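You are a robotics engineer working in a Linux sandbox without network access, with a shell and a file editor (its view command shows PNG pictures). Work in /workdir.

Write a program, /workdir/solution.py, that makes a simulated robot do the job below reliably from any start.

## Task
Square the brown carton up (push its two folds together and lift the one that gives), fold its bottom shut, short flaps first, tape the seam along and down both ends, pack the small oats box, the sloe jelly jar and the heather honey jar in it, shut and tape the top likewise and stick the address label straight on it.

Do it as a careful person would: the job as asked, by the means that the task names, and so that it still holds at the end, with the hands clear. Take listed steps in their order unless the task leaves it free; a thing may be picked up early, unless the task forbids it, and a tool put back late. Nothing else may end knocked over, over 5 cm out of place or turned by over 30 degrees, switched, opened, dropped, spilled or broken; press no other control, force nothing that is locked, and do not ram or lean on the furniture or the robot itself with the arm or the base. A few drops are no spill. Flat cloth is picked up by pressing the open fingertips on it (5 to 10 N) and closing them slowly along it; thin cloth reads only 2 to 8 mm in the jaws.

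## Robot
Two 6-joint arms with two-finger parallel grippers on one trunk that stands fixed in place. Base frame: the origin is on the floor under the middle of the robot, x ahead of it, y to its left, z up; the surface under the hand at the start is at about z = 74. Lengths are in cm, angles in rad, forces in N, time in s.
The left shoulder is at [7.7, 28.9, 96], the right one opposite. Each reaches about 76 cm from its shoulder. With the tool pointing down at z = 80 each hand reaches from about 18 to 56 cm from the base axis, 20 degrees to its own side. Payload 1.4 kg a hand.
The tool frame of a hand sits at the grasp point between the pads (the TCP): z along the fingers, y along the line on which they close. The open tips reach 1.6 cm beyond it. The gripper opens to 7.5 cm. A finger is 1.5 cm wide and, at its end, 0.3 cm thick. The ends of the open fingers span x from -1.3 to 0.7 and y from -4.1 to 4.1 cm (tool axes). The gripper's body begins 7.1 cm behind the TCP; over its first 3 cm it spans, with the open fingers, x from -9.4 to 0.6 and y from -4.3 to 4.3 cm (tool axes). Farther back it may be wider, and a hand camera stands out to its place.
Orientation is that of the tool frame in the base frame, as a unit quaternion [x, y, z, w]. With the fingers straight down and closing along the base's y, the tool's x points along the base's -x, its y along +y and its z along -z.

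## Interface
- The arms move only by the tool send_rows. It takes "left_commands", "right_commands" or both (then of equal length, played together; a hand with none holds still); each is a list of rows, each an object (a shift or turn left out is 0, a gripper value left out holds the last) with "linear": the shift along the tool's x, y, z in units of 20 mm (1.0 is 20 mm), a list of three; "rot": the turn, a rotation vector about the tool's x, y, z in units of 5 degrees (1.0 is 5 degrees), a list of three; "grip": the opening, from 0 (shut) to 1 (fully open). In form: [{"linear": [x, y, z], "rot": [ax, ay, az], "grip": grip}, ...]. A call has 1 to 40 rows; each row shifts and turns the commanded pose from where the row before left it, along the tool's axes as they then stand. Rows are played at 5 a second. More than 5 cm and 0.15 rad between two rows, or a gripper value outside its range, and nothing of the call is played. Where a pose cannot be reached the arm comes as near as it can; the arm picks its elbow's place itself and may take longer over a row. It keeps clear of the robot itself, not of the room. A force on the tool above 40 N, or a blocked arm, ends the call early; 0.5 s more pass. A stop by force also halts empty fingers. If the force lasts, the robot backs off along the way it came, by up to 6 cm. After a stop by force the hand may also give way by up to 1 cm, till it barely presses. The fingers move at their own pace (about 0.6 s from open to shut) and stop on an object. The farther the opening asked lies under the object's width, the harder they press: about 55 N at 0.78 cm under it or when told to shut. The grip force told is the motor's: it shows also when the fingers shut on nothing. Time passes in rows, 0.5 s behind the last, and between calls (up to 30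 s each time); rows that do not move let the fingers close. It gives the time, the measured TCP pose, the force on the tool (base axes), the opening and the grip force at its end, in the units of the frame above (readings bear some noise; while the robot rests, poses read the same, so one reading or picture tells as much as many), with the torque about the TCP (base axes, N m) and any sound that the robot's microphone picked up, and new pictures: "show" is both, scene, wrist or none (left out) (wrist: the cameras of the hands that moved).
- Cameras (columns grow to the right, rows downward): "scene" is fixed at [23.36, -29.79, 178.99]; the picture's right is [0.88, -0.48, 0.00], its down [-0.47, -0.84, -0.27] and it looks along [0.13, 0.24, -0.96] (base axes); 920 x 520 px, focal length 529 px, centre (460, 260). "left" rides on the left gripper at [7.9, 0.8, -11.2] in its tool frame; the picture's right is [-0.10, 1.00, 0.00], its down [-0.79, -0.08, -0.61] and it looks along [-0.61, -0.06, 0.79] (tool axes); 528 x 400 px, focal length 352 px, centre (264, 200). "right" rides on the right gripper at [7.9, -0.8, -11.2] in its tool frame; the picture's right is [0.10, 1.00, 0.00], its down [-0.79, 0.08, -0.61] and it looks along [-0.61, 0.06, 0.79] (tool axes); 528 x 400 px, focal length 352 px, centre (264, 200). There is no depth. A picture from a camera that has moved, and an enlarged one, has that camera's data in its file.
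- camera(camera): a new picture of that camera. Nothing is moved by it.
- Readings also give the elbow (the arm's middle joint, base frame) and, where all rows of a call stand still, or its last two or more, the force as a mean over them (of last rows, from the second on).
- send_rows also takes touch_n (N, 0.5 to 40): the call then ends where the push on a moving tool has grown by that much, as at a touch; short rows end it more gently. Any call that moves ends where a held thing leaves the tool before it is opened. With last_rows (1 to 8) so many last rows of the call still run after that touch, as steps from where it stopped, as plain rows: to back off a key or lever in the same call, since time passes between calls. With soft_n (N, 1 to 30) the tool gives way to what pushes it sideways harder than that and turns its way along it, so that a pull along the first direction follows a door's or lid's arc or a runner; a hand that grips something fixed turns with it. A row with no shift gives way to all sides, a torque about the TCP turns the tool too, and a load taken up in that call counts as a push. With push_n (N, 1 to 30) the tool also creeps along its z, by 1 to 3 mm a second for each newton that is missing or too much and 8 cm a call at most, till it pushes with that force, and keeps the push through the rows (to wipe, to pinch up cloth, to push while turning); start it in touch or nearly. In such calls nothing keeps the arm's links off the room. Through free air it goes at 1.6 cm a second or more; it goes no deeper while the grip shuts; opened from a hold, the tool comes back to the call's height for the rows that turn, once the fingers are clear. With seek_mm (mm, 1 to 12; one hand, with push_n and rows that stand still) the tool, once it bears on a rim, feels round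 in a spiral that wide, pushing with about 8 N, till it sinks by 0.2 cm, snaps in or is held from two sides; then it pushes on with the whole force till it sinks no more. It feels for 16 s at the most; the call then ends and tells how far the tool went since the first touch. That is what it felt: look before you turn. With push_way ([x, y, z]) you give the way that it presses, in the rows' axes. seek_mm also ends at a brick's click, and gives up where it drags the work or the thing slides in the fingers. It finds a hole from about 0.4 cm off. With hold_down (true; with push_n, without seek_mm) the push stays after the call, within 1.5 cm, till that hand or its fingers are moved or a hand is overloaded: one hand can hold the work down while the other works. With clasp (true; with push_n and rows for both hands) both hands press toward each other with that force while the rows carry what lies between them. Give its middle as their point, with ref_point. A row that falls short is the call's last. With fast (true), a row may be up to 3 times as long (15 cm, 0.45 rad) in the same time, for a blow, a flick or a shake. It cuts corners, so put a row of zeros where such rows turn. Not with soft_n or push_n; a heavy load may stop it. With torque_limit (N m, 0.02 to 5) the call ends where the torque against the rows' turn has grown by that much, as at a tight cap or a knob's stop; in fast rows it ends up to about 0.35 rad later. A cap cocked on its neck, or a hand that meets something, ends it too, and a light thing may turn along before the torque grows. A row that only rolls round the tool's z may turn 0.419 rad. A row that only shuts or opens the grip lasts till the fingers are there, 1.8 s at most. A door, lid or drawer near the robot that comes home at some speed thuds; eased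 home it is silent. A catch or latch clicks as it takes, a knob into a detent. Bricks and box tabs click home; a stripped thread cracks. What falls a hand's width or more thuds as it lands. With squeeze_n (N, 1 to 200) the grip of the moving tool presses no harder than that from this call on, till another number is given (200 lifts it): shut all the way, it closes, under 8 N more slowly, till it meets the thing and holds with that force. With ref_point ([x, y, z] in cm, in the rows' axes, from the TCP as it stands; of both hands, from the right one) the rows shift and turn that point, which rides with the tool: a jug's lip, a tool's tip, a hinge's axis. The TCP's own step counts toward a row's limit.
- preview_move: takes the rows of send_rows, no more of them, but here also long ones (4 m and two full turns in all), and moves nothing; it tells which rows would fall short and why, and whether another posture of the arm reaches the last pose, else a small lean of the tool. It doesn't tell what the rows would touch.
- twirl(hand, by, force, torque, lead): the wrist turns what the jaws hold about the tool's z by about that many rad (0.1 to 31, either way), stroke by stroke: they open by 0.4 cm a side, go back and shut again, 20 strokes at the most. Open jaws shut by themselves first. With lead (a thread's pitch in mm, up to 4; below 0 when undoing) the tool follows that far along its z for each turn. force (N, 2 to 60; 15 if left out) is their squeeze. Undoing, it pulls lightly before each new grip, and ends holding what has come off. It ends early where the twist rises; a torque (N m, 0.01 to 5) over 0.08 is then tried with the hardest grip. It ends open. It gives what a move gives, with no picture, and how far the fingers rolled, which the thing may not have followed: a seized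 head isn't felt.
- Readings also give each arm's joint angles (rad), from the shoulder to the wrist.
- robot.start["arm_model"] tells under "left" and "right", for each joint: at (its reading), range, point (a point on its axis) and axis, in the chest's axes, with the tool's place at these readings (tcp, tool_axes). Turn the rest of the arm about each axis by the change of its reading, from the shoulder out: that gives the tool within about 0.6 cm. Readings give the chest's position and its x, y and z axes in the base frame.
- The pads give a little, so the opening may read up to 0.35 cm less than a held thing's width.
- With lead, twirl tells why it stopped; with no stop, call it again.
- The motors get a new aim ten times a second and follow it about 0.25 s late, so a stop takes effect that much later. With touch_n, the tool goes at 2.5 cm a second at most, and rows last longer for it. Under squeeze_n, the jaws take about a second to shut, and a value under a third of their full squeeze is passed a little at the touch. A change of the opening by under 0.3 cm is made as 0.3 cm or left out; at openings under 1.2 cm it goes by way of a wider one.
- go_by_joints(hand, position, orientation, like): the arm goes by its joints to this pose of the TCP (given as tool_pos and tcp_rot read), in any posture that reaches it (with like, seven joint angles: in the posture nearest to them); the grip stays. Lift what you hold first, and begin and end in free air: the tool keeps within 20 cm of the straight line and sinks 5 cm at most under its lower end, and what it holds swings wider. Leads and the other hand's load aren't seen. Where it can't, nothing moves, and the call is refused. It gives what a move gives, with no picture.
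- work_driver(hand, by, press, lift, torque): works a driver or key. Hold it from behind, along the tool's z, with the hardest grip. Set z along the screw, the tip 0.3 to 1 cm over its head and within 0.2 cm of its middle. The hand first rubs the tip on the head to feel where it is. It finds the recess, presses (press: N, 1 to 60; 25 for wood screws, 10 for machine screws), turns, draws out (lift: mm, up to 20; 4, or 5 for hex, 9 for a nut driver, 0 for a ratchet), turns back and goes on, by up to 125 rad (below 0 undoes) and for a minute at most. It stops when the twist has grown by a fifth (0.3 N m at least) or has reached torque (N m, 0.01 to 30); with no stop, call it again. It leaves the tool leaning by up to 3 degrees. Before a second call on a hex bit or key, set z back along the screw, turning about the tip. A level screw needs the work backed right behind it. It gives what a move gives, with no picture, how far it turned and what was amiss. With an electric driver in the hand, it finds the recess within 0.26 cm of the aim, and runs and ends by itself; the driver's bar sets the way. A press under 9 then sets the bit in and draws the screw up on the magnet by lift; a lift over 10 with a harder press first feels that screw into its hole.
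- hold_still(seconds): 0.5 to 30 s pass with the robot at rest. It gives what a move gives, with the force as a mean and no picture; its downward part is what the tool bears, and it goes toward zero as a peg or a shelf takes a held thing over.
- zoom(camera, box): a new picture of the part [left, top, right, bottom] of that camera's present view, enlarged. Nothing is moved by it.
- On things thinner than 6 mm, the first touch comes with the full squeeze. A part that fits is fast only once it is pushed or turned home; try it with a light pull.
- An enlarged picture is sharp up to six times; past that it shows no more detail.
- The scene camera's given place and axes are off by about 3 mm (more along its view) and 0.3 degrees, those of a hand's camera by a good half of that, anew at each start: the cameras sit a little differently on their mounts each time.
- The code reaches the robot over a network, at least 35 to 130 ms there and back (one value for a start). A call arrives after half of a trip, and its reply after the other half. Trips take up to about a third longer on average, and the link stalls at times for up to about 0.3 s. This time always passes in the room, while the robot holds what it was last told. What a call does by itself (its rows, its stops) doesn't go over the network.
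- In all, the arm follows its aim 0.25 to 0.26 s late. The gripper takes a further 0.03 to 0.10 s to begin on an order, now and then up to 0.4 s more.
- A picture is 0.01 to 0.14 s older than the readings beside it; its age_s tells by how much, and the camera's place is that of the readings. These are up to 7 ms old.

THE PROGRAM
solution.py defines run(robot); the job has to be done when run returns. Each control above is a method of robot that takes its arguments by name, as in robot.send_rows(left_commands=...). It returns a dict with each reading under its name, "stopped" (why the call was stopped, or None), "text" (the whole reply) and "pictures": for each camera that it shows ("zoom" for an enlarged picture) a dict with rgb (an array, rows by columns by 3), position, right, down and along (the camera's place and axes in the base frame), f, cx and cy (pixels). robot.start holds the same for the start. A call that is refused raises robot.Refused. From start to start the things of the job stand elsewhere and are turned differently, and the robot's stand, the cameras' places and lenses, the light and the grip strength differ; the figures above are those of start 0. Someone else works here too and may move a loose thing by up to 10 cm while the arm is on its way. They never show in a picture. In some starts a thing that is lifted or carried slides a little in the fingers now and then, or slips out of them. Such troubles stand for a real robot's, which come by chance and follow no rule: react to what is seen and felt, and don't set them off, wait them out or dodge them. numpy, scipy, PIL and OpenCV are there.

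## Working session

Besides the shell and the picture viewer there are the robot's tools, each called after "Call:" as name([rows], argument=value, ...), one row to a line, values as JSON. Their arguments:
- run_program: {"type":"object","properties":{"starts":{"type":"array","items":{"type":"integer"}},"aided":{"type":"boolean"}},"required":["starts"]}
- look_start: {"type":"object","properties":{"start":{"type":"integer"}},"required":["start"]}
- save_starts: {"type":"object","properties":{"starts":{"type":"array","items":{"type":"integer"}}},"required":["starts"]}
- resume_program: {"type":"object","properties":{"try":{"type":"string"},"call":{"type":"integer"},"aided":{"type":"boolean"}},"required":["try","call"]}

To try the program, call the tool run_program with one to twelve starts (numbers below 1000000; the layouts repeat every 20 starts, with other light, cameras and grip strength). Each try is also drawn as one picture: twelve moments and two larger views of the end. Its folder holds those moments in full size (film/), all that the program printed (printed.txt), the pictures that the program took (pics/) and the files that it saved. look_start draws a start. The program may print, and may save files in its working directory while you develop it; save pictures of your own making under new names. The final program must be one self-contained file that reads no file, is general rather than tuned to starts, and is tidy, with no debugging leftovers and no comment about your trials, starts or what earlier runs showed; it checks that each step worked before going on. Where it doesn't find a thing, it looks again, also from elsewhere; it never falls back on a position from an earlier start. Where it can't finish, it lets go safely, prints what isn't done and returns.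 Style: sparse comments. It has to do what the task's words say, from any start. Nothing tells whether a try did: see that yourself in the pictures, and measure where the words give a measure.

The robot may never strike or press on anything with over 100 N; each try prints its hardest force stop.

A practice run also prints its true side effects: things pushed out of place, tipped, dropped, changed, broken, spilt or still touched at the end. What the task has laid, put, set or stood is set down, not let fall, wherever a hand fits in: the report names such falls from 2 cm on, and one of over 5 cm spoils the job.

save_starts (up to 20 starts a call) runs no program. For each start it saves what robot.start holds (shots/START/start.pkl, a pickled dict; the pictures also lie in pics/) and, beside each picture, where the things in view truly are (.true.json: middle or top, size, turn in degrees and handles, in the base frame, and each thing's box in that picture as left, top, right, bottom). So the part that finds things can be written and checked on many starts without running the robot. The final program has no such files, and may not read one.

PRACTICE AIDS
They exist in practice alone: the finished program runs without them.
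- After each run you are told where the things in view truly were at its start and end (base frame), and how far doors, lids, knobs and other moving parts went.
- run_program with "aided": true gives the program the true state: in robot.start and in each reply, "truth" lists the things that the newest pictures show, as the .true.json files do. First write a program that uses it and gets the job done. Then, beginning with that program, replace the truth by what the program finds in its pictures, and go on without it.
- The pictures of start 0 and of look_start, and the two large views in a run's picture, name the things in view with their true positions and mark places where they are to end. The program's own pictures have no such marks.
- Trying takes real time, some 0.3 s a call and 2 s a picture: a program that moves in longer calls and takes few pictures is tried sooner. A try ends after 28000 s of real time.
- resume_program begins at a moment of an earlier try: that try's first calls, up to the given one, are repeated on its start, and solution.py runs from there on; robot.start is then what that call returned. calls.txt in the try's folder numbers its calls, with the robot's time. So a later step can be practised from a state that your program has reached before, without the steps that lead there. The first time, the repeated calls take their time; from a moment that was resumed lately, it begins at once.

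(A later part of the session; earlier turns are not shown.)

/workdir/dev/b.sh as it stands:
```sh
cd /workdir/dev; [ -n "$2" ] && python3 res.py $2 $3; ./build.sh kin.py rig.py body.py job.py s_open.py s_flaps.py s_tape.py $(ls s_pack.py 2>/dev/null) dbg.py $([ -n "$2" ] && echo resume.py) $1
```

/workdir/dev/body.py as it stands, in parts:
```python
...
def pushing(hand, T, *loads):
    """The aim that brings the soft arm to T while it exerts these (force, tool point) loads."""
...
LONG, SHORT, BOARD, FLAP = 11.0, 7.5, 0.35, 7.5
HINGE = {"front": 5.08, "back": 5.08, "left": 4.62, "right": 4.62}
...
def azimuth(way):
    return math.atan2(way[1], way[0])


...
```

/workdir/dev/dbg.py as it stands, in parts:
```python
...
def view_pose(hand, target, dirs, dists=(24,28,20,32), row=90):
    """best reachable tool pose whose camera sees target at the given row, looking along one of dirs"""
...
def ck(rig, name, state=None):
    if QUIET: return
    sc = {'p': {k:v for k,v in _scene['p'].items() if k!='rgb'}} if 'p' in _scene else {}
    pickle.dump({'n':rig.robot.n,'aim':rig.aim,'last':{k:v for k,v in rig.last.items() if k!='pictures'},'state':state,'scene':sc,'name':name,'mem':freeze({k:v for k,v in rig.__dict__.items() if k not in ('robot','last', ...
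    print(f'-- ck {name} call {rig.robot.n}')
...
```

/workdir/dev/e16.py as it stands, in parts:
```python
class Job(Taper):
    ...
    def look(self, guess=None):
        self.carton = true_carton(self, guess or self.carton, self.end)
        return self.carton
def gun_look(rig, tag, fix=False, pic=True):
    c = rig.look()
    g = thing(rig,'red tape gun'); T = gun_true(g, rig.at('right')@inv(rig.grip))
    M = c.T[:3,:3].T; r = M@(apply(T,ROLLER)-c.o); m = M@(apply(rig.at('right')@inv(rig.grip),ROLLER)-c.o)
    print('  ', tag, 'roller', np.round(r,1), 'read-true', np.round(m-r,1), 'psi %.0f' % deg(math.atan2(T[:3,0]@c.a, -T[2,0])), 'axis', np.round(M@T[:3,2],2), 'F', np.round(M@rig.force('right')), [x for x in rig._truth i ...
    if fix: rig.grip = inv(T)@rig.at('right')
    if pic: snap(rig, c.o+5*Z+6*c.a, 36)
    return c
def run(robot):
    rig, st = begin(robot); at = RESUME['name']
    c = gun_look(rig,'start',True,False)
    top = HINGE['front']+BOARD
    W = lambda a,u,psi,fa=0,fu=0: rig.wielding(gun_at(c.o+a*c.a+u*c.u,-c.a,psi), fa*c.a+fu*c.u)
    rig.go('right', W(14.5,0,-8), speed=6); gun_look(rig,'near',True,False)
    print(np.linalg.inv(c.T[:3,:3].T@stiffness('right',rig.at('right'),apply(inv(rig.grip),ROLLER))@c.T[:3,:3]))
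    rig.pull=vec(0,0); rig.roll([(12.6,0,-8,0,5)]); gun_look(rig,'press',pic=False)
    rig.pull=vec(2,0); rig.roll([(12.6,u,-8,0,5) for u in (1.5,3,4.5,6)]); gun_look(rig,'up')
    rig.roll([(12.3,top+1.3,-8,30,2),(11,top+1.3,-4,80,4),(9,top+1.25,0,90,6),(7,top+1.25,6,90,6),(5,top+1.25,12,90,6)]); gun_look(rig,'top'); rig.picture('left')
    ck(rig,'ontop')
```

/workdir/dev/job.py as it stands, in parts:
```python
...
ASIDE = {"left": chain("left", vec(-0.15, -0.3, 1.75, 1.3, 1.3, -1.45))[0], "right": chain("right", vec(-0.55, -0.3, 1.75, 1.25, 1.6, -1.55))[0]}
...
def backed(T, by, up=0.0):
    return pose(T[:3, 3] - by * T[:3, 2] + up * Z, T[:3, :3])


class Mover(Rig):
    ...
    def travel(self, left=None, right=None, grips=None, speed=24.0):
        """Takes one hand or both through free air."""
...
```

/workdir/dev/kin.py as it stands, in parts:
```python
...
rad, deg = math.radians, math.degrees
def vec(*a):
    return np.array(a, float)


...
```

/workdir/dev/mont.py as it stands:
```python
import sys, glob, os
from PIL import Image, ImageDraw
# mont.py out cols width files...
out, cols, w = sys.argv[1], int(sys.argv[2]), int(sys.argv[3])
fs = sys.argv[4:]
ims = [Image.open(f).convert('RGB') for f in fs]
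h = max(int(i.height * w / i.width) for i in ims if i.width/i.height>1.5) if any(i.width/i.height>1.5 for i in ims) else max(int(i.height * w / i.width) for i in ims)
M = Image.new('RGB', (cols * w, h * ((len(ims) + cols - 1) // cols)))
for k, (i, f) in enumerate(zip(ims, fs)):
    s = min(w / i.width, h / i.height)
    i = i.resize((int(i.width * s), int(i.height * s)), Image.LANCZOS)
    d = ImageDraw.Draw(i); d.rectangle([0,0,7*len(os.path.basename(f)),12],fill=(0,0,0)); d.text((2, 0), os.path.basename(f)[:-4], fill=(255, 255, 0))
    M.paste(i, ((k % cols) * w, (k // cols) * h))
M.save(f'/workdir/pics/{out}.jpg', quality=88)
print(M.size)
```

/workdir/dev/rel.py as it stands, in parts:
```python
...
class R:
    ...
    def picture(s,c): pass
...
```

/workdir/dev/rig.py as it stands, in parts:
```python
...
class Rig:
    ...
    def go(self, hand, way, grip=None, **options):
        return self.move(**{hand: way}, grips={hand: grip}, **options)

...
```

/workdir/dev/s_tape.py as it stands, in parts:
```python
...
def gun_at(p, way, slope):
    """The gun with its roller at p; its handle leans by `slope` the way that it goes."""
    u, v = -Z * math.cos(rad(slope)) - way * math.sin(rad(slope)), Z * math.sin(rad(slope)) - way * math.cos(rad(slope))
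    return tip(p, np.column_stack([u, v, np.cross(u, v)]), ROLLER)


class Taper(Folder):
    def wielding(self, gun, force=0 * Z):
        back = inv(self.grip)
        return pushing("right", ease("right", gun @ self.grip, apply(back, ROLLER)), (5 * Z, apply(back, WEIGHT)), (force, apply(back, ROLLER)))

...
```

Call:
resume_program(try="053_start7", call=121, aided=true)

```text
start 7: the program ran to its end; ended at 219 s after 34 calls; force stops 0; side effects: parcel back bottom is still touched; parcel front bottom is still touched; parcel gun is still touched; picture: runs/055_start7/film.png
truly, at the start (base frame, cm): brown carton middle [38.3, -16.7, 74.2], turned -110.0 degrees; small oats box middle [46.3, 27.3, 75.8], turned 80.0 degrees; brown carton inside top [34.1, -15.2, 81.8], turned -110.0 degrees; sloe jelly jar middle [28.2, 15.1, 77.1], turned -118.0 degrees; heather honey jar middle [23.0, 27.1, 77.1], turned 69.0 degrees; address label middle [45.1, 9.6, 81.5], turned -124.0 degrees; brown carton left bottom flap middle [31.5, -10.5, 74.8], turned to 0.0 degrees (shut 90.0, open 0.0); brown carton front bottom flap middle [29.9, -13.7, 74.2], turned to 0.0 degrees (shut 90.0, open 0.0); brown carton left wall middle [39.5, -13.4, 74.8], turned to 2.0 degrees (shut 90.0, open 0.0); label feeder middle [47.3, 8.1, 77.7], turned -124.0 degrees; brown carton back bottom flap middle [24.8, -27.8, 75.1], turned to 0.0 degrees (shut 90.0, open 0.0); brown carton back wall middle [33.2, -30.8, 75.1], turned to 178.0 degrees (shut 90.0, open 0.0); brown carton left top flap middle [47.5, -16.3, 74.8], turned to 0.0 degrees (shut 90.0, open 0.0); brown carton front top flap middle [46.6, -19.7, 74.2], turned to 0.0 degrees (shut 90.0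, open 0.0); brown carton back top flap middle [41.6, -33.8, 75.1], turned to 0.0 degrees (shut 90.0, open 0.0)
truly, at the end (base frame, cm): brown carton middle [30.2, -14.4, 86.6], turned -80.0 degrees; small oats box middle [46.3, 27.3, 75.8], turned 80.0 degrees; brown carton inside top [37.8, -13.1, 91.1], turned -80.0 degrees; sloe jelly jar middle [28.2, 15.1, 77.1], turned -118.0 degrees; address label middle [45.1, 9.6, 81.5], turned -124.0 degrees; brown carton left bottom flap middle [36.5, -5.8, 90.7], turned to 99.5 degrees (shut 90.0, open 0.0); brown carton left wall middle [35.9, -2.1, 86.6], turned to 89.3 degrees (shut 90.0, open 0.0); red tape gun middle [38.8, -20.4, 107.8], turned -80.0 degrees; brown carton front bottom flap middle [34.0, -13.7, 91.7], turned to 90.8 degrees (shut 90.0, open 0.0); brown carton back bottom flap middle [41.6, -12.6, 91.6], turned to 91.0 degrees (shut 90.0, open 0.0); brown carton back wall middle [45.4, -11.9, 86.6], turned to 90.7 degrees (shut 90.0, open 0.0); brown carton left top flap middle [35.9, -2.0, 78.1], turned to -1.2 degrees (shut 90.0, open 0.0); brown carton right bottom flap middle [39.1, -20.5, 90.5], turned to 102.5 degrees (shut 90.0, open 0.0); brown carton front top flap middle [30.3, -14.4, 77.8], turned to 0.6 degrees (shut 90.0, open 0.0); brown carton right wall middle [39.7, -24.2, 86.6], turned to 89.3 degrees (shut 90.0, open 0.0); label feeder middle [47.3, 8.1, 77.7], turned -124.0 degrees
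truly, parts that move: brown carton left bottom flap turns from 90 (shut) to 0 (open) degrees: 0 at the start, 0 to 99.6 on the way, 99.5 at the end; brown carton front bottom flap turns from 90 (shut) to 0 (open) degrees: 0 at the start, 0 to 90.8 on the way, 90.8 at the end; brown carton left wall turns from 90 (shut) to 0 (open) degrees: 2 at the start, 2 to 89.3 on the way, 89.3 at the end; brown carton back bottom flap turns from 90 (shut) to 0 (open) degrees: 0 at the start, 0 to 91 on the way, 91 at the end; brown carton back wall turns from 90 (shut) to 0 (open) degrees: 178 at the start, 90.7 to 178 on the way, 90.7 at the end; brown carton left top flap turns from 90 (shut) to 0 (open) degrees: 0 at the start, -1.3 to 0 on the way, -1.2 at the end; brown carton front top flap turns from 90 (shut) to 0 (open) degrees: 0 at the start, 0 to 0.8 on the way, 0.6 at the end; brown carton back top flap turns from 90 (shut) to 0 (open) degrees: 0 at the start, 0 to 0 on the way, 0 at the end
   o[ 37.8 -13.1  86.6] yaw-80  th89.3 fB=91 kB=91 lB=100 rB=102
   start roller [16.4  1.7  1.3] read-true [-0.4 -1.4 -0.3] psi -7 axis [-0.07 -0.99 -0.13] F [ 3.  1. -1.] []
   o[ 37.8 -13.1  86.6] yaw-80  th89.3 fB=91 kB=91 lB=100 rB=102
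   near roller [14.2 -0.1  0.2] read-true [0.1 0.1 0. ] psi -9 axis [ 0.05 -1.   -0.02] F [-2. -3. -7.] []
[[1.29 0.49 0.01]
 [0.49 0.89 0.53]
 [0.01 0.53 0.54]]
(12.6,0.0) miss [-0.5 -0.   0.4] pull [0. 0.]; 
   o[ 37.8 -13.1  86.6] yaw-80  th89.3 fB=91 kB=91 lB=100 rB=102
   press roller [12.8  0.3  0.4] read-true [-0.6 -0.3  0.1] psi -8 axis [-0.03 -1.   -0.01] F [ 6. -1. -5.] []
(12.6,1.5) miss [-0.6 -0.6  0.4] pull [2. 0.]; (12.6,1.5) miss [-0.7 -0.7  0.4] pull [ 1.4 -0.1]; (12.6,1.5) miss [-0.7 -0.6  0.3] pull [ 0.7 -0. ]; (12.6,1.5) miss [-0.7 -0.6  0.3] pull [-0.2  0.2]; (12.6,3.0) miss [0.2 0.  0.4] pull [-0.9  0.3]; (12.6,4.5) miss [0.2 0.3 0.4] pull [-0.3 -0.2]; (12.6,6.0) miss [-0.6 -0.   1.2] pull [-0.3  0. ]; 
   o[ 37.8 -13.1  86.6] yaw-80  th89.3 fB=91 kB=91 lB=99 rB=102
   up roller [11.8 -0.   6.6] read-true [-0.4  0.   0.1] psi -9 axis [ 0.03 -1.   -0.02] F [ 3. -2. -4.] []
(12.3,6.7) miss [-0.4  0.   0.5] pull [-2.   1.4]; (11.0,6.7) miss [ 2.2 -0.4  0.5] pull [-2.  2.]; (11.0,6.7) miss [1.5 0.1 0.7] pull [-0.8  1.2]; (11.0,6.7) miss [1.4 0.1 0.6] pull [-0.   1.6]; (11.0,6.7) miss [ 1.2 -0.1  0.4] pull [0.7 1.7]; (9.0,6.7) miss [ 2.6 -0.4  0.3] pull [1.4 1.7]; (9.0,6.7) miss [ 2.5 -0.4  0.3] pull [2.7 1.2]; (9.0,6.7) miss [ 2.4 -0.3  0.3] pull [4.  0.9]; (9.0,6.7) miss [ 2.1 -0.4  0.1] pull [5.2 0.6]; (7.0,6.7) miss [-6.5  1.1 -0.2] pull [6.3 0.2]; (7.0,6.7) miss [-3.8  0.8 -0. ] pull [ 1.8 -1.5]; (7.0,6.7) miss [-1.2  0.4 -0.1] pull [-0.3 -1.4]; (7.0,6.7) miss [-0.4  0.3 -0.1] pull [-0.9 -0.9]; (5.0,6.7) miss [ 1.6  0.1 -0.2] pull [-1.2 -0.5]; (5.0,6.7) miss [ 1.4  0.1 -0.2] pull [-0.3 -0.8]; (5.0,6.7) miss [ 1.1  0.1 -0.2] pull [ 0.4 -1. ]; (5.0,6.7) miss [ 0.7  0.1 -0.2] pull [ 1.  -1.1]; 
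   o[ 37.8 -13.1  86.6] yaw-80  th89.4 fB=91 kB=91 lB=100 rB=102
   top roller [ 5.  -0.2  7. ] read-true [ 0.7  0.1 -0.2] psi 11 axis [-0.02 -1.   -0.  ] F [ 1. -1.  1.] []
-- ck ontop call 155
```

```bash
cd /workdir/dev; python3 mont.py z 2 760 $(ls ../runs/055_start7/pics/*{zoom,left}.png | sort | tail -3)
```

```text
(1520, 858)
```

View /workdir/pics/z.jpg

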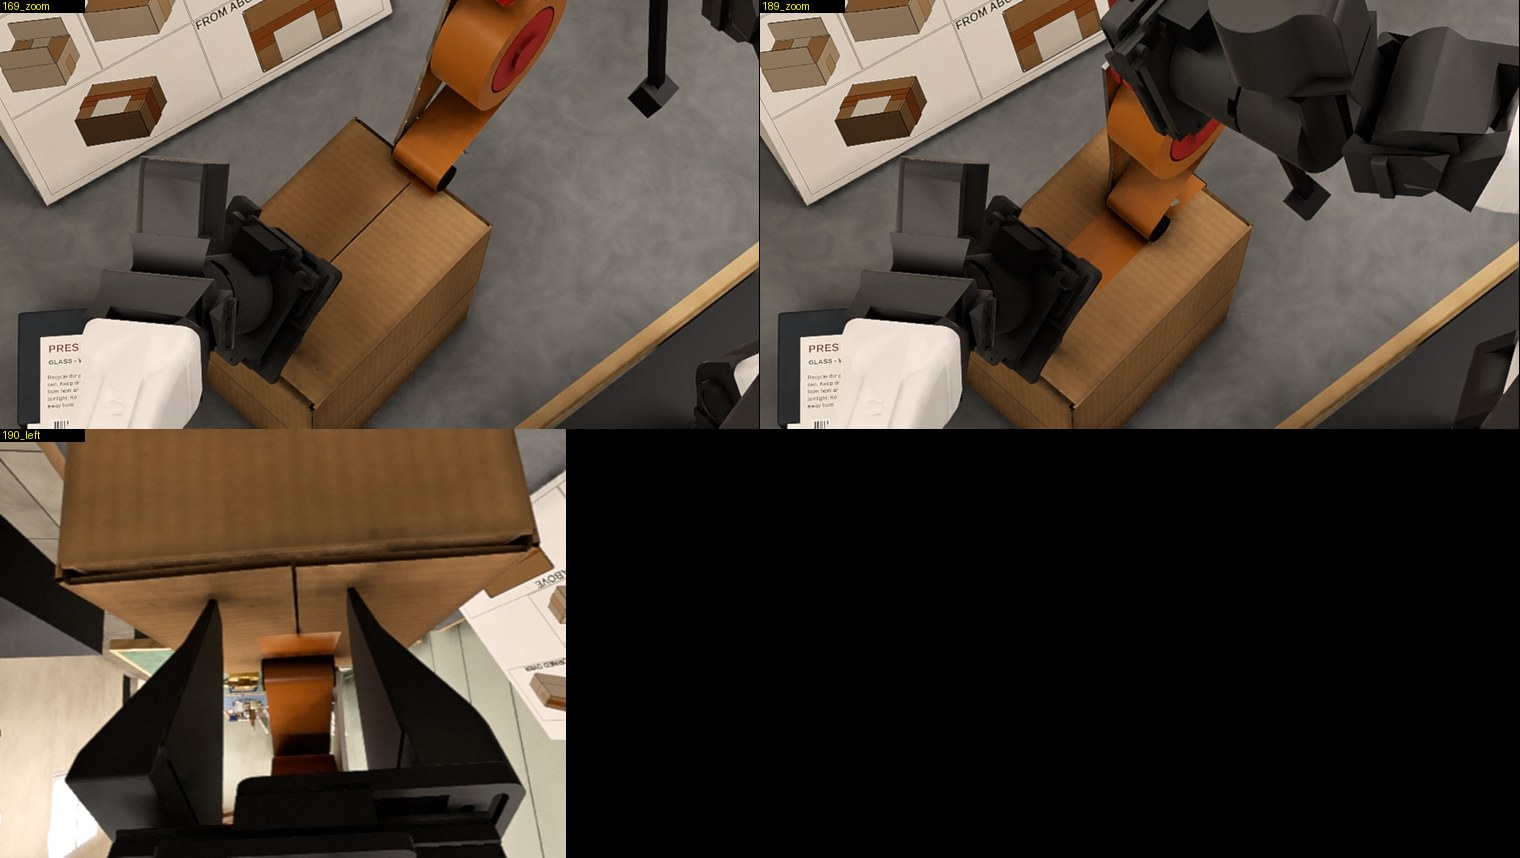

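```bash
cd /workdir/dev; python3 - <<'E'
s=open('e16.py').read()
s=s[:s.index("    c = gun_look(rig,'start'")]+'''    c = rig.carton; top = HINGE['front']+BOARD
    rig.go('left', [pushing('left', rig.held, -5*Z), backed(rig.held,0,3)], speed=8); gun_look(rig,'L off',pic=False)
    rig.travel(left=ASIDE['left'])
    rig.pull=vec(1,-0.5)
    def run_(steps):
        rig.go('right',[rig.wielding(gun_at(c.o+a*c.a+u*c.u,-c.a,psi), fa*c.a+fu*c.u) for a,u,psi,fa,fu in steps], speed=4)
    run_([(0,top+1.25,25,-1,-6),(-8,top+1.25,50,-1,-6)]); gun_look(rig,'top')
    run_([(-11,top+1.25,55,-1,-4),(-12.6,top+0.6,55,0,-2),(-12.8,top-1,55,0,-1)]); gun_look(rig,'corner'); ck(rig,'corner')
    run_([(-11.6,top-3,55,0,-1),(-10.5,top-5.5,55,0,-1)]); gun_look(rig,'down'); ck(rig,'down')
    run_([(-10.5,top-5.5,40,0,-1)]); gun_look(rig,'tilt40',pic=False)
    run_([(-10.5,top-5.5,20,0,-1)]); gun_look(rig,'tilt20')
    run_([(-16,top-5.5,20,0,0),(-18,top+3,20,0,0)]); gun_look(rig,'off')
    rig.travel(left=view_pose('left', c.o-11*c.a, [c.a-0.3*Z+0.4*c.b,c.a-0.6*Z], (30,34), row=80), right=rig.wielding(gun_at(c.o+22*c.a+8*Z,-c.a,0))); gun_look(rig,'away'); rig.picture('left'); ck(rig,'taped')
'''
open('e16.py','w').write(s)
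E
./b.sh e16.py 55 ontop
```

```text
055_start7 call 155
built
```

Call:
resume_program(try="055_start7", call=155, aided=true)

```text
start 7: the program ran to its end; ended at 252 s after 24 calls; force stops 0; side effects: parcel gun is still touched; picture: runs/056_start7/film.png
truly, at the start (base frame, cm): brown carton middle [38.3, -16.7, 74.2], turned -110.0 degrees; small oats box middle [46.3, 27.3, 75.8], turned 80.0 degrees; brown carton inside top [34.1, -15.2, 81.8], turned -110.0 degrees; sloe jelly jar middle [28.2, 15.1, 77.1], turned -118.0 degrees; heather honey jar middle [23.0, 27.1, 77.1], turned 69.0 degrees; address label middle [45.1, 9.6, 81.5], turned -124.0 degrees; brown carton left bottom flap middle [31.5, -10.5, 74.8], turned to 0.0 degrees (shut 90.0, open 0.0); brown carton front bottom flap middle [29.9, -13.7, 74.2], turned to 0.0 degrees (shut 90.0, open 0.0); brown carton left wall middle [39.5, -13.4, 74.8], turned to 2.0 degrees (shut 90.0, open 0.0); label feeder middle [47.3, 8.1, 77.7], turned -124.0 degrees; brown carton back bottom flap middle [24.8, -27.8, 75.1], turned to 0.0 degrees (shut 90.0, open 0.0); brown carton back wall middle [33.2, -30.8, 75.1], turned to 178.0 degrees (shut 90.0, open 0.0); brown carton left top flap middle [47.5, -16.3, 74.8], turned to 0.0 degrees (shut 90.0, open 0.0); brown carton front top flap middle [46.6, -19.7, 74.2], turned to 0.0 degrees (shut 90.0, open 0.0); brown carton back top flap middle [41.6, -33.8, 75.1], turned to 0.0 degrees (shut 90.0, open 0.0)
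truly, at the end (base frame, cm): brown carton middle [30.6, -17.6, 86.6], turned -80.0 degrees; small oats box middle [46.3, 27.3, 75.8], turned 80.0 degrees; brown carton inside top [38.2, -16.3, 91.1], turned -80.0 degrees; sloe jelly jar middle [28.2, 15.1, 77.1], turned -118.0 degrees; heather honey jar middle [23.0, 27.1, 77.1], turned 69.0 degrees; address label middle [45.1, 9.6, 81.5], turned -124.0 degrees; red tape gun middle [42.5, -40.2, 108.4], turned -172.0 degrees; brown carton left wall middle [36.4, -5.4, 86.6], turned to 89.3 degrees (shut 90.0, open 0.0); label feeder middle [47.3, 8.1, 77.7], turned -124.0 degrees; brown carton left bottom flap middle [36.9, -9.1, 90.7], turned to 98.8 degrees (shut 90.0, open 0.0); brown carton left top flap middle [36.3, -5.3, 78.2], turned to -1.2 degrees (shut 90.0, open 0.0); brown carton right bottom flap middle [39.5, -23.8, 90.5], turned to 101.7 degrees (shut 90.0, open 0.0); brown carton back bottom flap middle [42.0, -15.9, 91.7], turned to 90.9 degrees (shut 90.0, open 0.0); brown carton right wall middle [40.1, -27.5, 86.6], turned to 89.3 degrees (shut 90.0, open 0.0); brown carton front bottom flap middle [34.4, -17.0, 91.7], turned to 90.8 degrees (shut 90.0, open 0.0); brown carton back wall middle [45.8, -15.2, 86.6], turned to 90.7 degrees (shut 90.0, open 0.0)
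truly, parts that move: brown carton left bottom flap turns from 90 (shut) to 0 (open) degrees: 0 at the start, 0 to 99.6 on the way, 98.8 at the end; brown carton front bottom flap turns from 90 (shut) to 0 (open) degrees: 0 at the start, 0 to 90.8 on the way, 90.8 at the end; brown carton left wall turns from 90 (shut) to 0 (open) degrees: 2 at the start, 2 to 89.3 on the way, 89.3 at the end; brown carton back bottom flap turns from 90 (shut) to 0 (open) degrees: 0 at the start, 0 to 91 on the way, 90.9 at the end; brown carton back wall turns from 90 (shut) to 0 (open) degrees: 178 at the start, 90.7 to 178 on the way, 90.7 at the end; brown carton left top flap turns from 90 (shut) to 0 (open) degrees: 0 at the start, -1.3 to 0 on the way, -1.2 at the end; brown carton front top flap turns from 90 (shut) to 0 (open) degrees: 0 at the start, 0 to 2.1 on the way, 1.3 at the end; brown carton back top flap turns from 90 (shut) to 0 (open) degrees: 0 at the start, 0 to 0 on the way, 0 at the end
   o[ 37.8 -13.1  86.6] yaw-80  th89.4 fB=91 kB=91 lB=100 rB=102
   L off roller [ 4.9 -0.2  7. ] read-true [ 0.7  0.  -0.2] psi 11 axis [ 0.01 -1.   -0.  ] F [ 1. -1.  1.] []
   o[ 37.6 -13.2  86.6] yaw-80  th89.4 fB=91 kB=91 lB=99 rB=102
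   top roller [-8.  -0.4  6.9] read-true [0.7 0.7 0.9] psi 48 axis [-0.05 -1.   -0.02] F [ 6. -1.  1.] []
   o[ 37.6 -13.2  86.6] yaw-80  th89.4 fB=91 kB=91 lB=99 rB=102
   corner roller [-14.2  -0.4   3.5] read-true [1.  1.  1.7] psi 50 axis [-0.06 -1.   -0.04] F [-2. -1. -3.] []
-- ck corner call 164
   o[ 37.7 -13.7  86.6] yaw-80  th89.4 fB=91 kB=91 lB=99 rB=102
   down roller [-13.   -0.7  -2.5] read-true [0.9 1.1 1.6] psi 51 axis [-0.05 -1.   -0.02] F [-4.  1. -3.] []
-- ck down call 167
   o[ 37.9 -14.4  86.6] yaw-81  th89.4 fB=91 kB=91 lB=99 rB=102
   tilt40 roller [-13.8  -0.7  -1.6] read-true [1.2 0.9 1.1] psi 37 axis [-0.02 -1.   -0.  ] F [-6.  2. -3.] []
   o[ 38.2 -16.4  86.6] yaw-80  th89.3 fB=91 kB=91 lB=99 rB=102
   tilt20 roller [-15.9  -0.2  -0.7] read-true [1.6 0.5 0.6] psi 17 axis [-0.03 -1.   -0.  ] F [-4.  1. -3.] []
   o[ 38.2 -16.4  86.5] yaw-80  th89.3 fB=91 kB=91 lB=99 rB=102
   off roller [-22.9  -0.3   8.2] read-true [1.7 0.6 0.8] psi 17 axis [-0.03 -1.    0.  ] F [ 5. -2. -8.] []
   o[ 38.2 -16.4  86.6] yaw-80  th89.3 fB=91 kB=91 lB=99 rB=102
   away roller [19.1  0.1  8.4] read-true [-0.3  0.3 -0. ] psi 0 axis [-0.01 -1.    0.02] F [ 1.  2. -2.] []
-- ck taped call 179
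```

```bash
cd /workdir/dev; python3 mont.py z 3 520 $(ls ../runs/056_start7/pics/*{zoom,left}.png | sort | tail -7)
```

```text
(1560, 879)
```

View /workdir/pics/z.jpg

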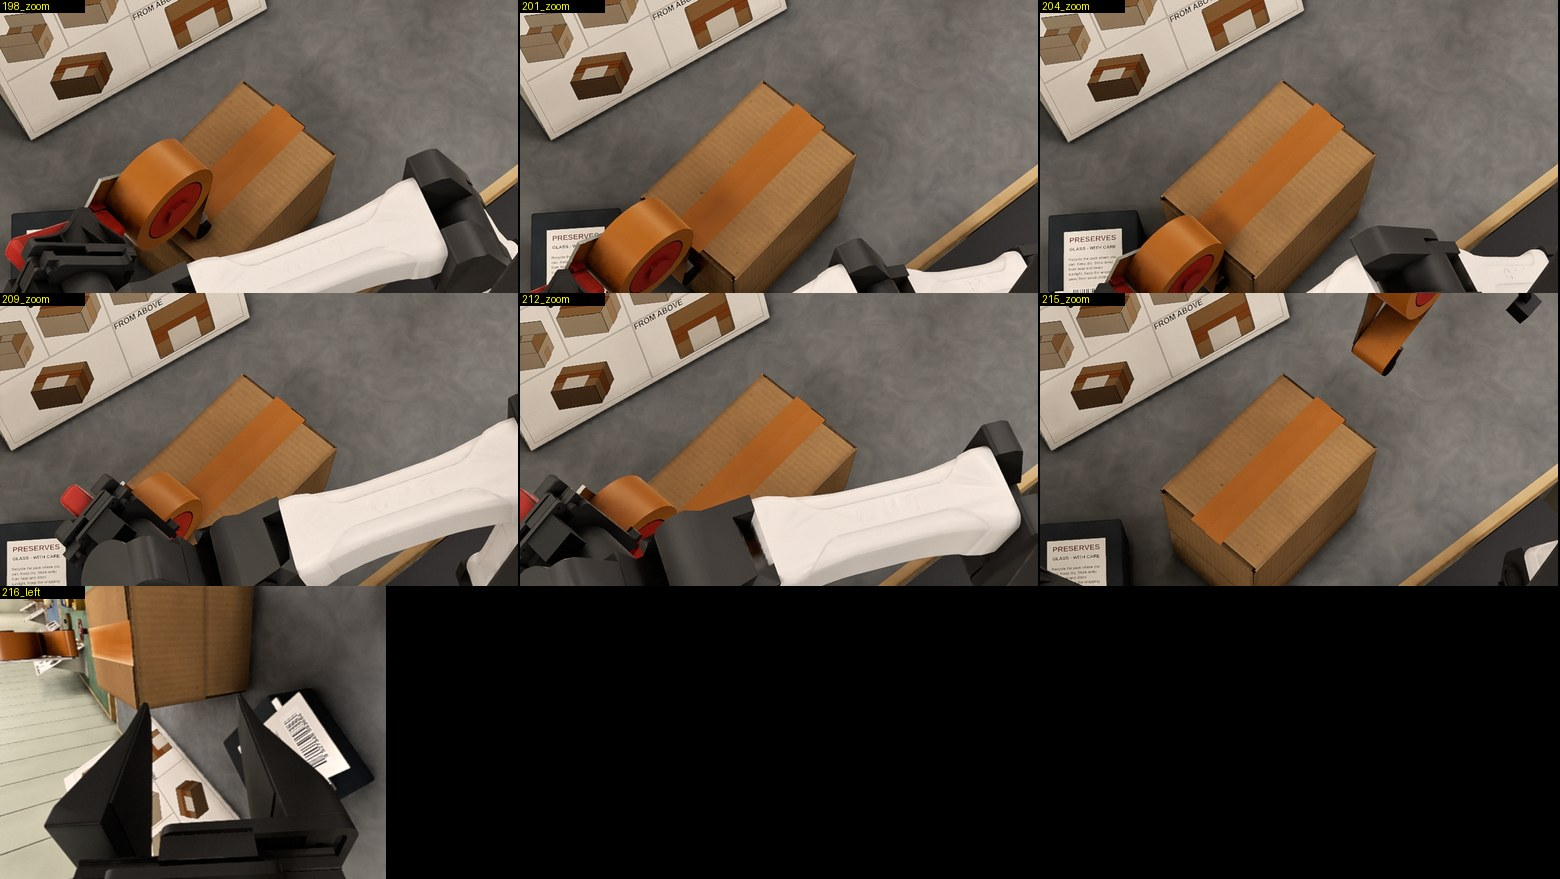

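```bash
cd /workdir/dev; python3 - <<'E'
s=open('e16.py').read()
s=s[:s.index("    run_([(0,top+1.25,25")]+'''    run_([(0,top+1.25,25,-1,-6),(-8,top+1.25,50,-1,-6)]); gun_look(rig,'top',True,False)
    run_([(-10.5,top+1.25,55,0,-4)]); gun_look(rig,'edge',True,False); ck(rig,'edge')
    for a,u,fu in ((-11.8,top+0.8,-2),(-12.0,top-0.3,-1),(-11.5,top-1.5,-0.5),(-11,top-3,0),(-10.3,top-4.5,0),(-9.5,top-6,0)):
        run_([(a,u,55,0.4,fu)]); gun_look(rig,'down',False,False)
    run_([(-16,top-5.5,55,0,0),(-18,top+3,40,0,0)])
    rig.travel(left=view_pose('left', c.o-11*c.a, [c.a-0.3*Z+0.4*c.b,c.a-0.6*Z], (30,34), row=80), right=rig.wielding(gun_at(c.o+22*c.a+8*Z,-c.a,0))); gun_look(rig,'away'); rig.picture('left'); ck(rig,'taped')
'''
s=s.replace("    c = rig.look()\n","    import io,contextlib\n    with contextlib.redirect_stdout(io.StringIO()): c = rig.look()\n    print('  o',np.round(c.o[:2],1),round(deg(azimuth(c.a))),end='')\n")
open('e16.py','w').write(s)
E
./b.sh e16.py 55 ontop
```

```text
055_start7 call 155
built
```

Call:
resume_program(try="055_start7", call=155, aided=true)

```text
start 7: the program ran to its end; ended at 253 s after 24 calls; force stops 0; side effects: parcel gun is still touched; picture: runs/057_start7/film.png
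truly, at the start (base frame, cm): brown carton middle [38.3, -16.7, 74.2], turned -110.0 degrees; small oats box middle [46.3, 27.3, 75.8], turned 80.0 degrees; brown carton inside top [34.1, -15.2, 81.8], turned -110.0 degrees; sloe jelly jar middle [28.2, 15.1, 77.1], turned -118.0 degrees; heather honey jar middle [23.0, 27.1, 77.1], turned 69.0 degrees; address label middle [45.1, 9.6, 81.5], turned -124.0 degrees; brown carton left bottom flap middle [31.5, -10.5, 74.8], turned to 0.0 degrees (shut 90.0, open 0.0); brown carton front bottom flap middle [29.9, -13.7, 74.2], turned to 0.0 degrees (shut 90.0, open 0.0); brown carton left wall middle [39.5, -13.4, 74.8], turned to 2.0 degrees (shut 90.0, open 0.0); label feeder middle [47.3, 8.1, 77.7], turned -124.0 degrees; brown carton back bottom flap middle [24.8, -27.8, 75.1], turned to 0.0 degrees (shut 90.0, open 0.0); brown carton back wall middle [33.2, -30.8, 75.1], turned to 178.0 degrees (shut 90.0, open 0.0); brown carton left top flap middle [47.5, -16.3, 74.8], turned to 0.0 degrees (shut 90.0, open 0.0); brown carton front top flap middle [46.6, -19.7, 74.2], turned to 0.0 degrees (shut 90.0, open 0.0); brown carton back top flap middle [41.6, -33.8, 75.1], turned to 0.0 degrees (shut 90.0, open 0.0)
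truly, at the end (base frame, cm): brown carton middle [30.0, -14.6, 86.6], turned -80.0 degrees; small oats box middle [46.3, 27.3, 75.8], turned 80.0 degrees; brown carton inside top [37.6, -13.3, 91.1], turned -80.0 degrees; sloe jelly jar middle [28.2, 15.1, 77.1], turned -118.0 degrees; heather honey jar middle [23.0, 27.1, 77.1], turned 69.0 degrees; address label middle [45.1, 9.6, 81.5], turned -124.0 degrees; red tape gun middle [43.6, -41.1, 108.9], turned -52.0 degrees; brown carton left wall middle [35.8, -2.4, 86.6], turned to 89.3 degrees (shut 90.0, open 0.0); brown carton left bottom flap middle [36.4, -6.1, 90.7], turned to 99.0 degrees (shut 90.0, open 0.0); label feeder middle [47.3, 8.1, 77.7], turned -124.0 degrees; brown carton left top flap middle [35.7, -2.3, 78.2], turned to -1.2 degrees (shut 90.0, open 0.0); brown carton back bottom flap middle [41.5, -12.8, 91.7], turned to 90.9 degrees (shut 90.0, open 0.0); brown carton front bottom flap middle [33.8, -14.0, 91.7], turned to 90.8 degrees (shut 90.0, open 0.0); brown carton back wall middle [45.2, -12.2, 86.6], turned to 90.7 degrees (shut 90.0, open 0.0); brown carton right bottom flap middle [38.9, -20.7, 90.6], turned to 101.5 degrees (shut 90.0, open 0.0); brown carton back top flap middle [45.1, -12.2, 77.8], turned to 1.5 degrees (shut 90.0, open 0.0)
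truly, parts that move: brown carton left bottom flap turns from 90 (shut) to 0 (open) degrees: 0 at the start, 0 to 99.5 on the way, 99 at the end; brown carton front bottom flap turns from 90 (shut) to 0 (open) degrees: 0 at the start, 0 to 90.8 on the way, 90.8 at the end; brown carton left wall turns from 90 (shut) to 0 (open) degrees: 2 at the start, 2 to 89.3 on the way, 89.3 at the end; brown carton back bottom flap turns from 90 (shut) to 0 (open) degrees: 0 at the start, 0 to 91 on the way, 90.9 at the end; brown carton back wall turns from 90 (shut) to 0 (open) degrees: 178 at the start, 90.7 to 178 on the way, 90.7 at the end; brown carton left top flap turns from 90 (shut) to 0 (open) degrees: 0 at the start, -1.2 to 0 on the way, -1.2 at the end; brown carton front top flap turns from 90 (shut) to 0 (open) degrees: 0 at the start, 0 to 2 on the way, 1.6 at the end; brown carton back top flap turns from 90 (shut) to 0 (open) degrees: 0 at the start, 0 to 1.5 on the way, 1.5 at the end
  o [ 37.8 -13.1] -80   L off roller [ 4.9 -0.2  7. ] read-true [ 0.7  0.1 -0.2] psi 11 axis [ 0.01 -1.   -0.  ] F [2. 0. 1.] []
  o [ 37.6 -13.2] -80   top roller [-8.  -0.4  6.9] read-true [0.7 0.8 0.9] psi 48 axis [-0.05 -1.   -0.02] F [ 4. -0.  3.] []
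  o [ 37.6 -13.2] -80   edge roller [-10.2   0.    6.8] read-true [0.1 0.2 0.3] psi 54 axis [-0.01 -1.    0.  ] F [-1. -0.  1.] []
-- ck edge call 162
  o [ 37.6 -13.2] -80   down roller [-11.3   0.3   6.8] read-true [ 0.2 -0.1  0.2] psi 55 axis [-0. -1. -0.] F [ 6. -0. -4.] []
  o [ 37.6 -13.2] -80   down roller [-10.4   0.1   6.7] read-true [0.1 0.1 0.1] psi 58 axis [-0.01 -1.   -0.  ] F [ 6.  0. -4.] []
  o [ 37.6 -13.2] -80   down roller [-9.1 -0.2  6.7] read-true [ 0.1  0.1 -0. ] psi 60 axis [-0.02 -1.   -0.  ] F [ 2. -0. -2.] []
  o [ 37.6 -13.2] -80   down roller [-7.6 -0.5  6.8] read-true [ 0.1  0.2 -0.2] psi 63 axis [-0.02 -1.   -0.  ] F [-5. -0.  2.] []
  o [ 37.6 -13.2] -80   down roller [-6.1 -0.7  6.8] read-true [ 0.   0.1 -0.4] psi 66 axis [-0.02 -1.   -0.02] F [-1. -0.  2.] []
  o [ 37.6 -13.2] -80   down roller [-4.1 -1.1  6.7] read-true [-0.2  0.1 -0.5] psi 69 axis [-0.04 -1.   -0.02] F [-7.  1.  3.] []
  o [ 37.6 -13.4] -80   away roller [23.7  1.5  8.6] read-true [-1.9 -0.8 -0.2] psi 2 axis [-0.   -1.   -0.02] F [ 0.  2. -2.] []
-- ck taped call 179
```

```bash
cd /workdir/dev; python3 mont.py z 2 600 $(ls ../runs/057_start7/pics/*{zoom,left}.png | sort | tail -2)
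```

```text
(1200, 339)
```

View /workdir/pics/z.jpg

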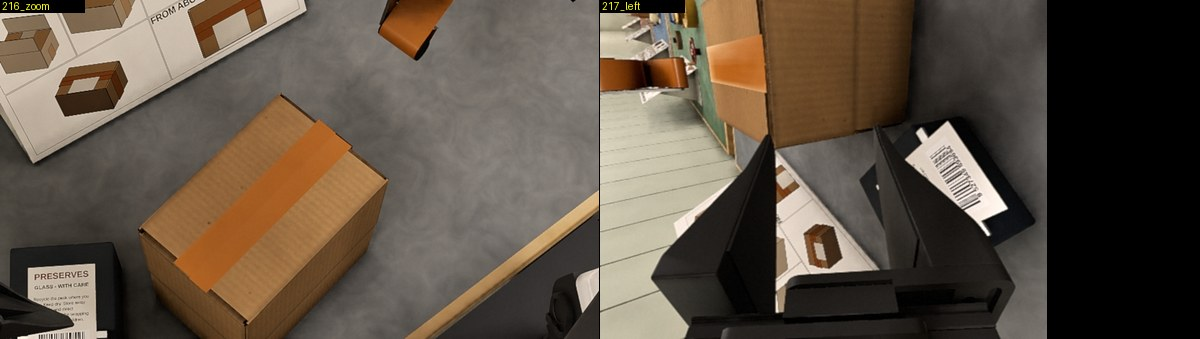

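```bash
cd /workdir/dev; python3 - <<'E'
s=open('e16.py').read()
i=s.index("    rig.go('left', [pushing('left', rig.held"); j=s.index("    rig.pull=vec(1,-0.5)")
s=s[:i]+s[j:]
i=s.index("    run_([(0,top+1.25,25"); j=s.index("        run_([(a,u,55,0.4,fu)])")
s=s[:i]+"    for a,u,fu in ((-12.8,top+0.9,-1),(-13.4,top-0.3,0),(-12.2,top-0.8,0),(-11.5,top-2,0),(-10.8,top-3.2,0),(-10.0,top-4.5,0),(-9.2,top-6,0)):\n"+s[j:]
open('e16.py','w').write(s)
E
./b.sh e16.py 57 edge
```

```text
057_start7 call 162
built
```

Call:
resume_program(try="057_start7", call=162, aided=true)

```text
start 7: the program ran to its end; ended at 253 s after 19 calls; force stops 0; side effects: parcel gun is still touched; picture: runs/058_start7/film.png
truly, at the start (base frame, cm): brown carton middle [38.3, -16.7, 74.2], turned -110.0 degrees; small oats box middle [46.3, 27.3, 75.8], turned 80.0 degrees; brown carton inside top [34.1, -15.2, 81.8], turned -110.0 degrees; sloe jelly jar middle [28.2, 15.1, 77.1], turned -118.0 degrees; heather honey jar middle [23.0, 27.1, 77.1], turned 69.0 degrees; address label middle [45.1, 9.6, 81.5], turned -124.0 degrees; brown carton left bottom flap middle [31.5, -10.5, 74.8], turned to 0.0 degrees (shut 90.0, open 0.0); brown carton front bottom flap middle [29.9, -13.7, 74.2], turned to 0.0 degrees (shut 90.0, open 0.0); brown carton left wall middle [39.5, -13.4, 74.8], turned to 2.0 degrees (shut 90.0, open 0.0); label feeder middle [47.3, 8.1, 77.7], turned -124.0 degrees; brown carton back bottom flap middle [24.8, -27.8, 75.1], turned to 0.0 degrees (shut 90.0, open 0.0); brown carton back wall middle [33.2, -30.8, 75.1], turned to 178.0 degrees (shut 90.0, open 0.0); brown carton left top flap middle [47.5, -16.3, 74.8], turned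 to 0.0 degrees (shut 90.0, open 0.0); brown carton front top flap middle [46.6, -19.7, 74.2], turned to 0.0 degrees (shut 90.0, open 0.0); brown carton back top flap middle [41.6, -33.8, 75.1], turned to 0.0 degrees (shut 90.0, open 0.0)
truly, at the end (base frame, cm): brown carton middle [31.2, -24.0, 86.6], turned -98.0 degrees; small oats box middle [46.3, 27.3, 75.8], turned 80.0 degrees; brown carton inside top [38.8, -25.1, 91.1], turned -98.0 degrees; sloe jelly jar middle [28.2, 15.1, 77.1], turned -118.0 degrees; heather honey jar middle [23.0, 27.1, 77.1], turned 69.0 degrees; address label middle [45.1, 9.6, 81.5], turned -124.0 degrees; red tape gun middle [43.4, -40.9, 108.4], turned -32.0 degrees; label feeder middle [47.3, 8.1, 77.7], turned -124.0 degrees; brown carton right bottom flap middle [37.7, -32.6, 90.6], turned to 101.7 degrees (shut 90.0, open 0.0); brown carton back bottom flap middle [42.6, -25.9, 91.7], turned to 90.9 degrees (shut 90.0, open 0.0); brown carton front bottom flap middle [34.9, -24.6, 91.7], turned to 90.8 degrees (shut 90.0, open 0.0); brown carton left wall middle [40.4, -14.2, 86.6], turned to 89.3 degrees (shut 90.0, open 0.0); brown carton right wall middle [37.2, -36.3, 86.6], turned to 89.3 degrees (shut 90.0, open 0.0); brown carton back wall middle [46.3, -26.4, 86.6], turned to 90.7 degrees (shut 90.0, open 0.0); brown carton left bottom flap middle [39.8, -17.9, 90.7], turned to 98.7 degrees (shut 90.0, open 0.0); brown carton left top flap middle [40.4, -14.1, 78.2], turned to -1.2 degrees (shut 90.0, open 0.0)
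truly, parts that move: brown carton left bottom flap turns from 90 (shut) to 0 (open) degrees: 0 at the start, 0 to 99.5 on the way, 98.7 at the end; brown carton front bottom flap turns from 90 (shut) to 0 (open) degrees: 0 at the start, 0 to 90.8 on the way, 90.8 at the end; brown carton left wall turns from 90 (shut) to 0 (open) degrees: 2 at the start, 2 to 89.3 on the way, 89.3 at the end; brown carton back bottom flap turns from 90 (shut) to 0 (open) degrees: 0 at the start, 0 to 91 on the way, 90.9 at the end; brown carton back wall turns from 90 (shut) to 0 (open) degrees: 178 at the start, 90.7 to 178 on the way, 90.7 at the end; brown carton left top flap turns from 90 (shut) to 0 (open) degrees: 0 at the start, -1.2 to 0 on the way, -1.2 at the end; brown carton front top flap turns from 90 (shut) to 0 (open) degrees: 0 at the start, 0 to 2 on the way, 1.4 at the end; brown carton back top flap turns from 90 (shut) to 0 (open) degrees: 0 at the start, 0 to 0 on the way, 0 at the end
  o [ 37.6 -13.2] -80   down roller [-12.9  -0.    6.4] read-true [0.2 0.1 0.3] psi 53 axis [-0.01 -1.   -0.  ] F [ 7. -1. -6.] []
  o [ 37.6 -13.2] -80   down roller [-13.1  -0.1   5.8] read-true [0.2 0.1 0.3] psi 54 axis [-0.01 -1.   -0.  ] F [ 5. -1. -6.] []
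  o [ 37.6 -13.7] -80   down roller [-13.1   0.3   4. ] read-true [0.3 0.1 0.4] psi 55 axis [-0.01 -1.   -0.  ] F [-6.  1. -2.] []
  o [ 37.6 -14.3] -79   down roller [-13.1   0.3   2.8] read-true [0.4 0.2 0.3] psi 55 axis [-0.02 -1.   -0.  ] F [-7.  1. -3.] []
  o [ 37.8 -15.1] -79   down roller [-13.    0.2   1.9] read-true [0.3 0.1 0.3] psi 55 axis [-0.01 -1.   -0.  ] F [-5.  1. -4.] []
  o [ 38. -16.] -79   down roller [-13.    0.1   0.7] read-true [0.2 0.2 0.2] psi 55 axis [-0.01 -1.   -0.  ] F [-7.  1. -5.] []
  o [ 38.1 -16.8] -79   down roller [-12.9   0.3  -0.7] read-true [0.  0.1 0.1] psi 55 axis [-0.02 -1.   -0.02] F [-7.  1. -4.] []
  o [ 38.8 -25.2] -98   away roller [10.2  6.   8.2] read-true [-1.2 -1.8  0.2] psi 1 axis [ 0.28 -0.96 -0.03] F [ 1.  2. -2.] []
-- ck taped call 181
```

```bash
cd /workdir/dev; python3 mont.py z 2 600 $(ls ../runs/058_start7/pics/*{zoom,left}.png | sort | tail -2)
```

```text
(1200, 339)
```

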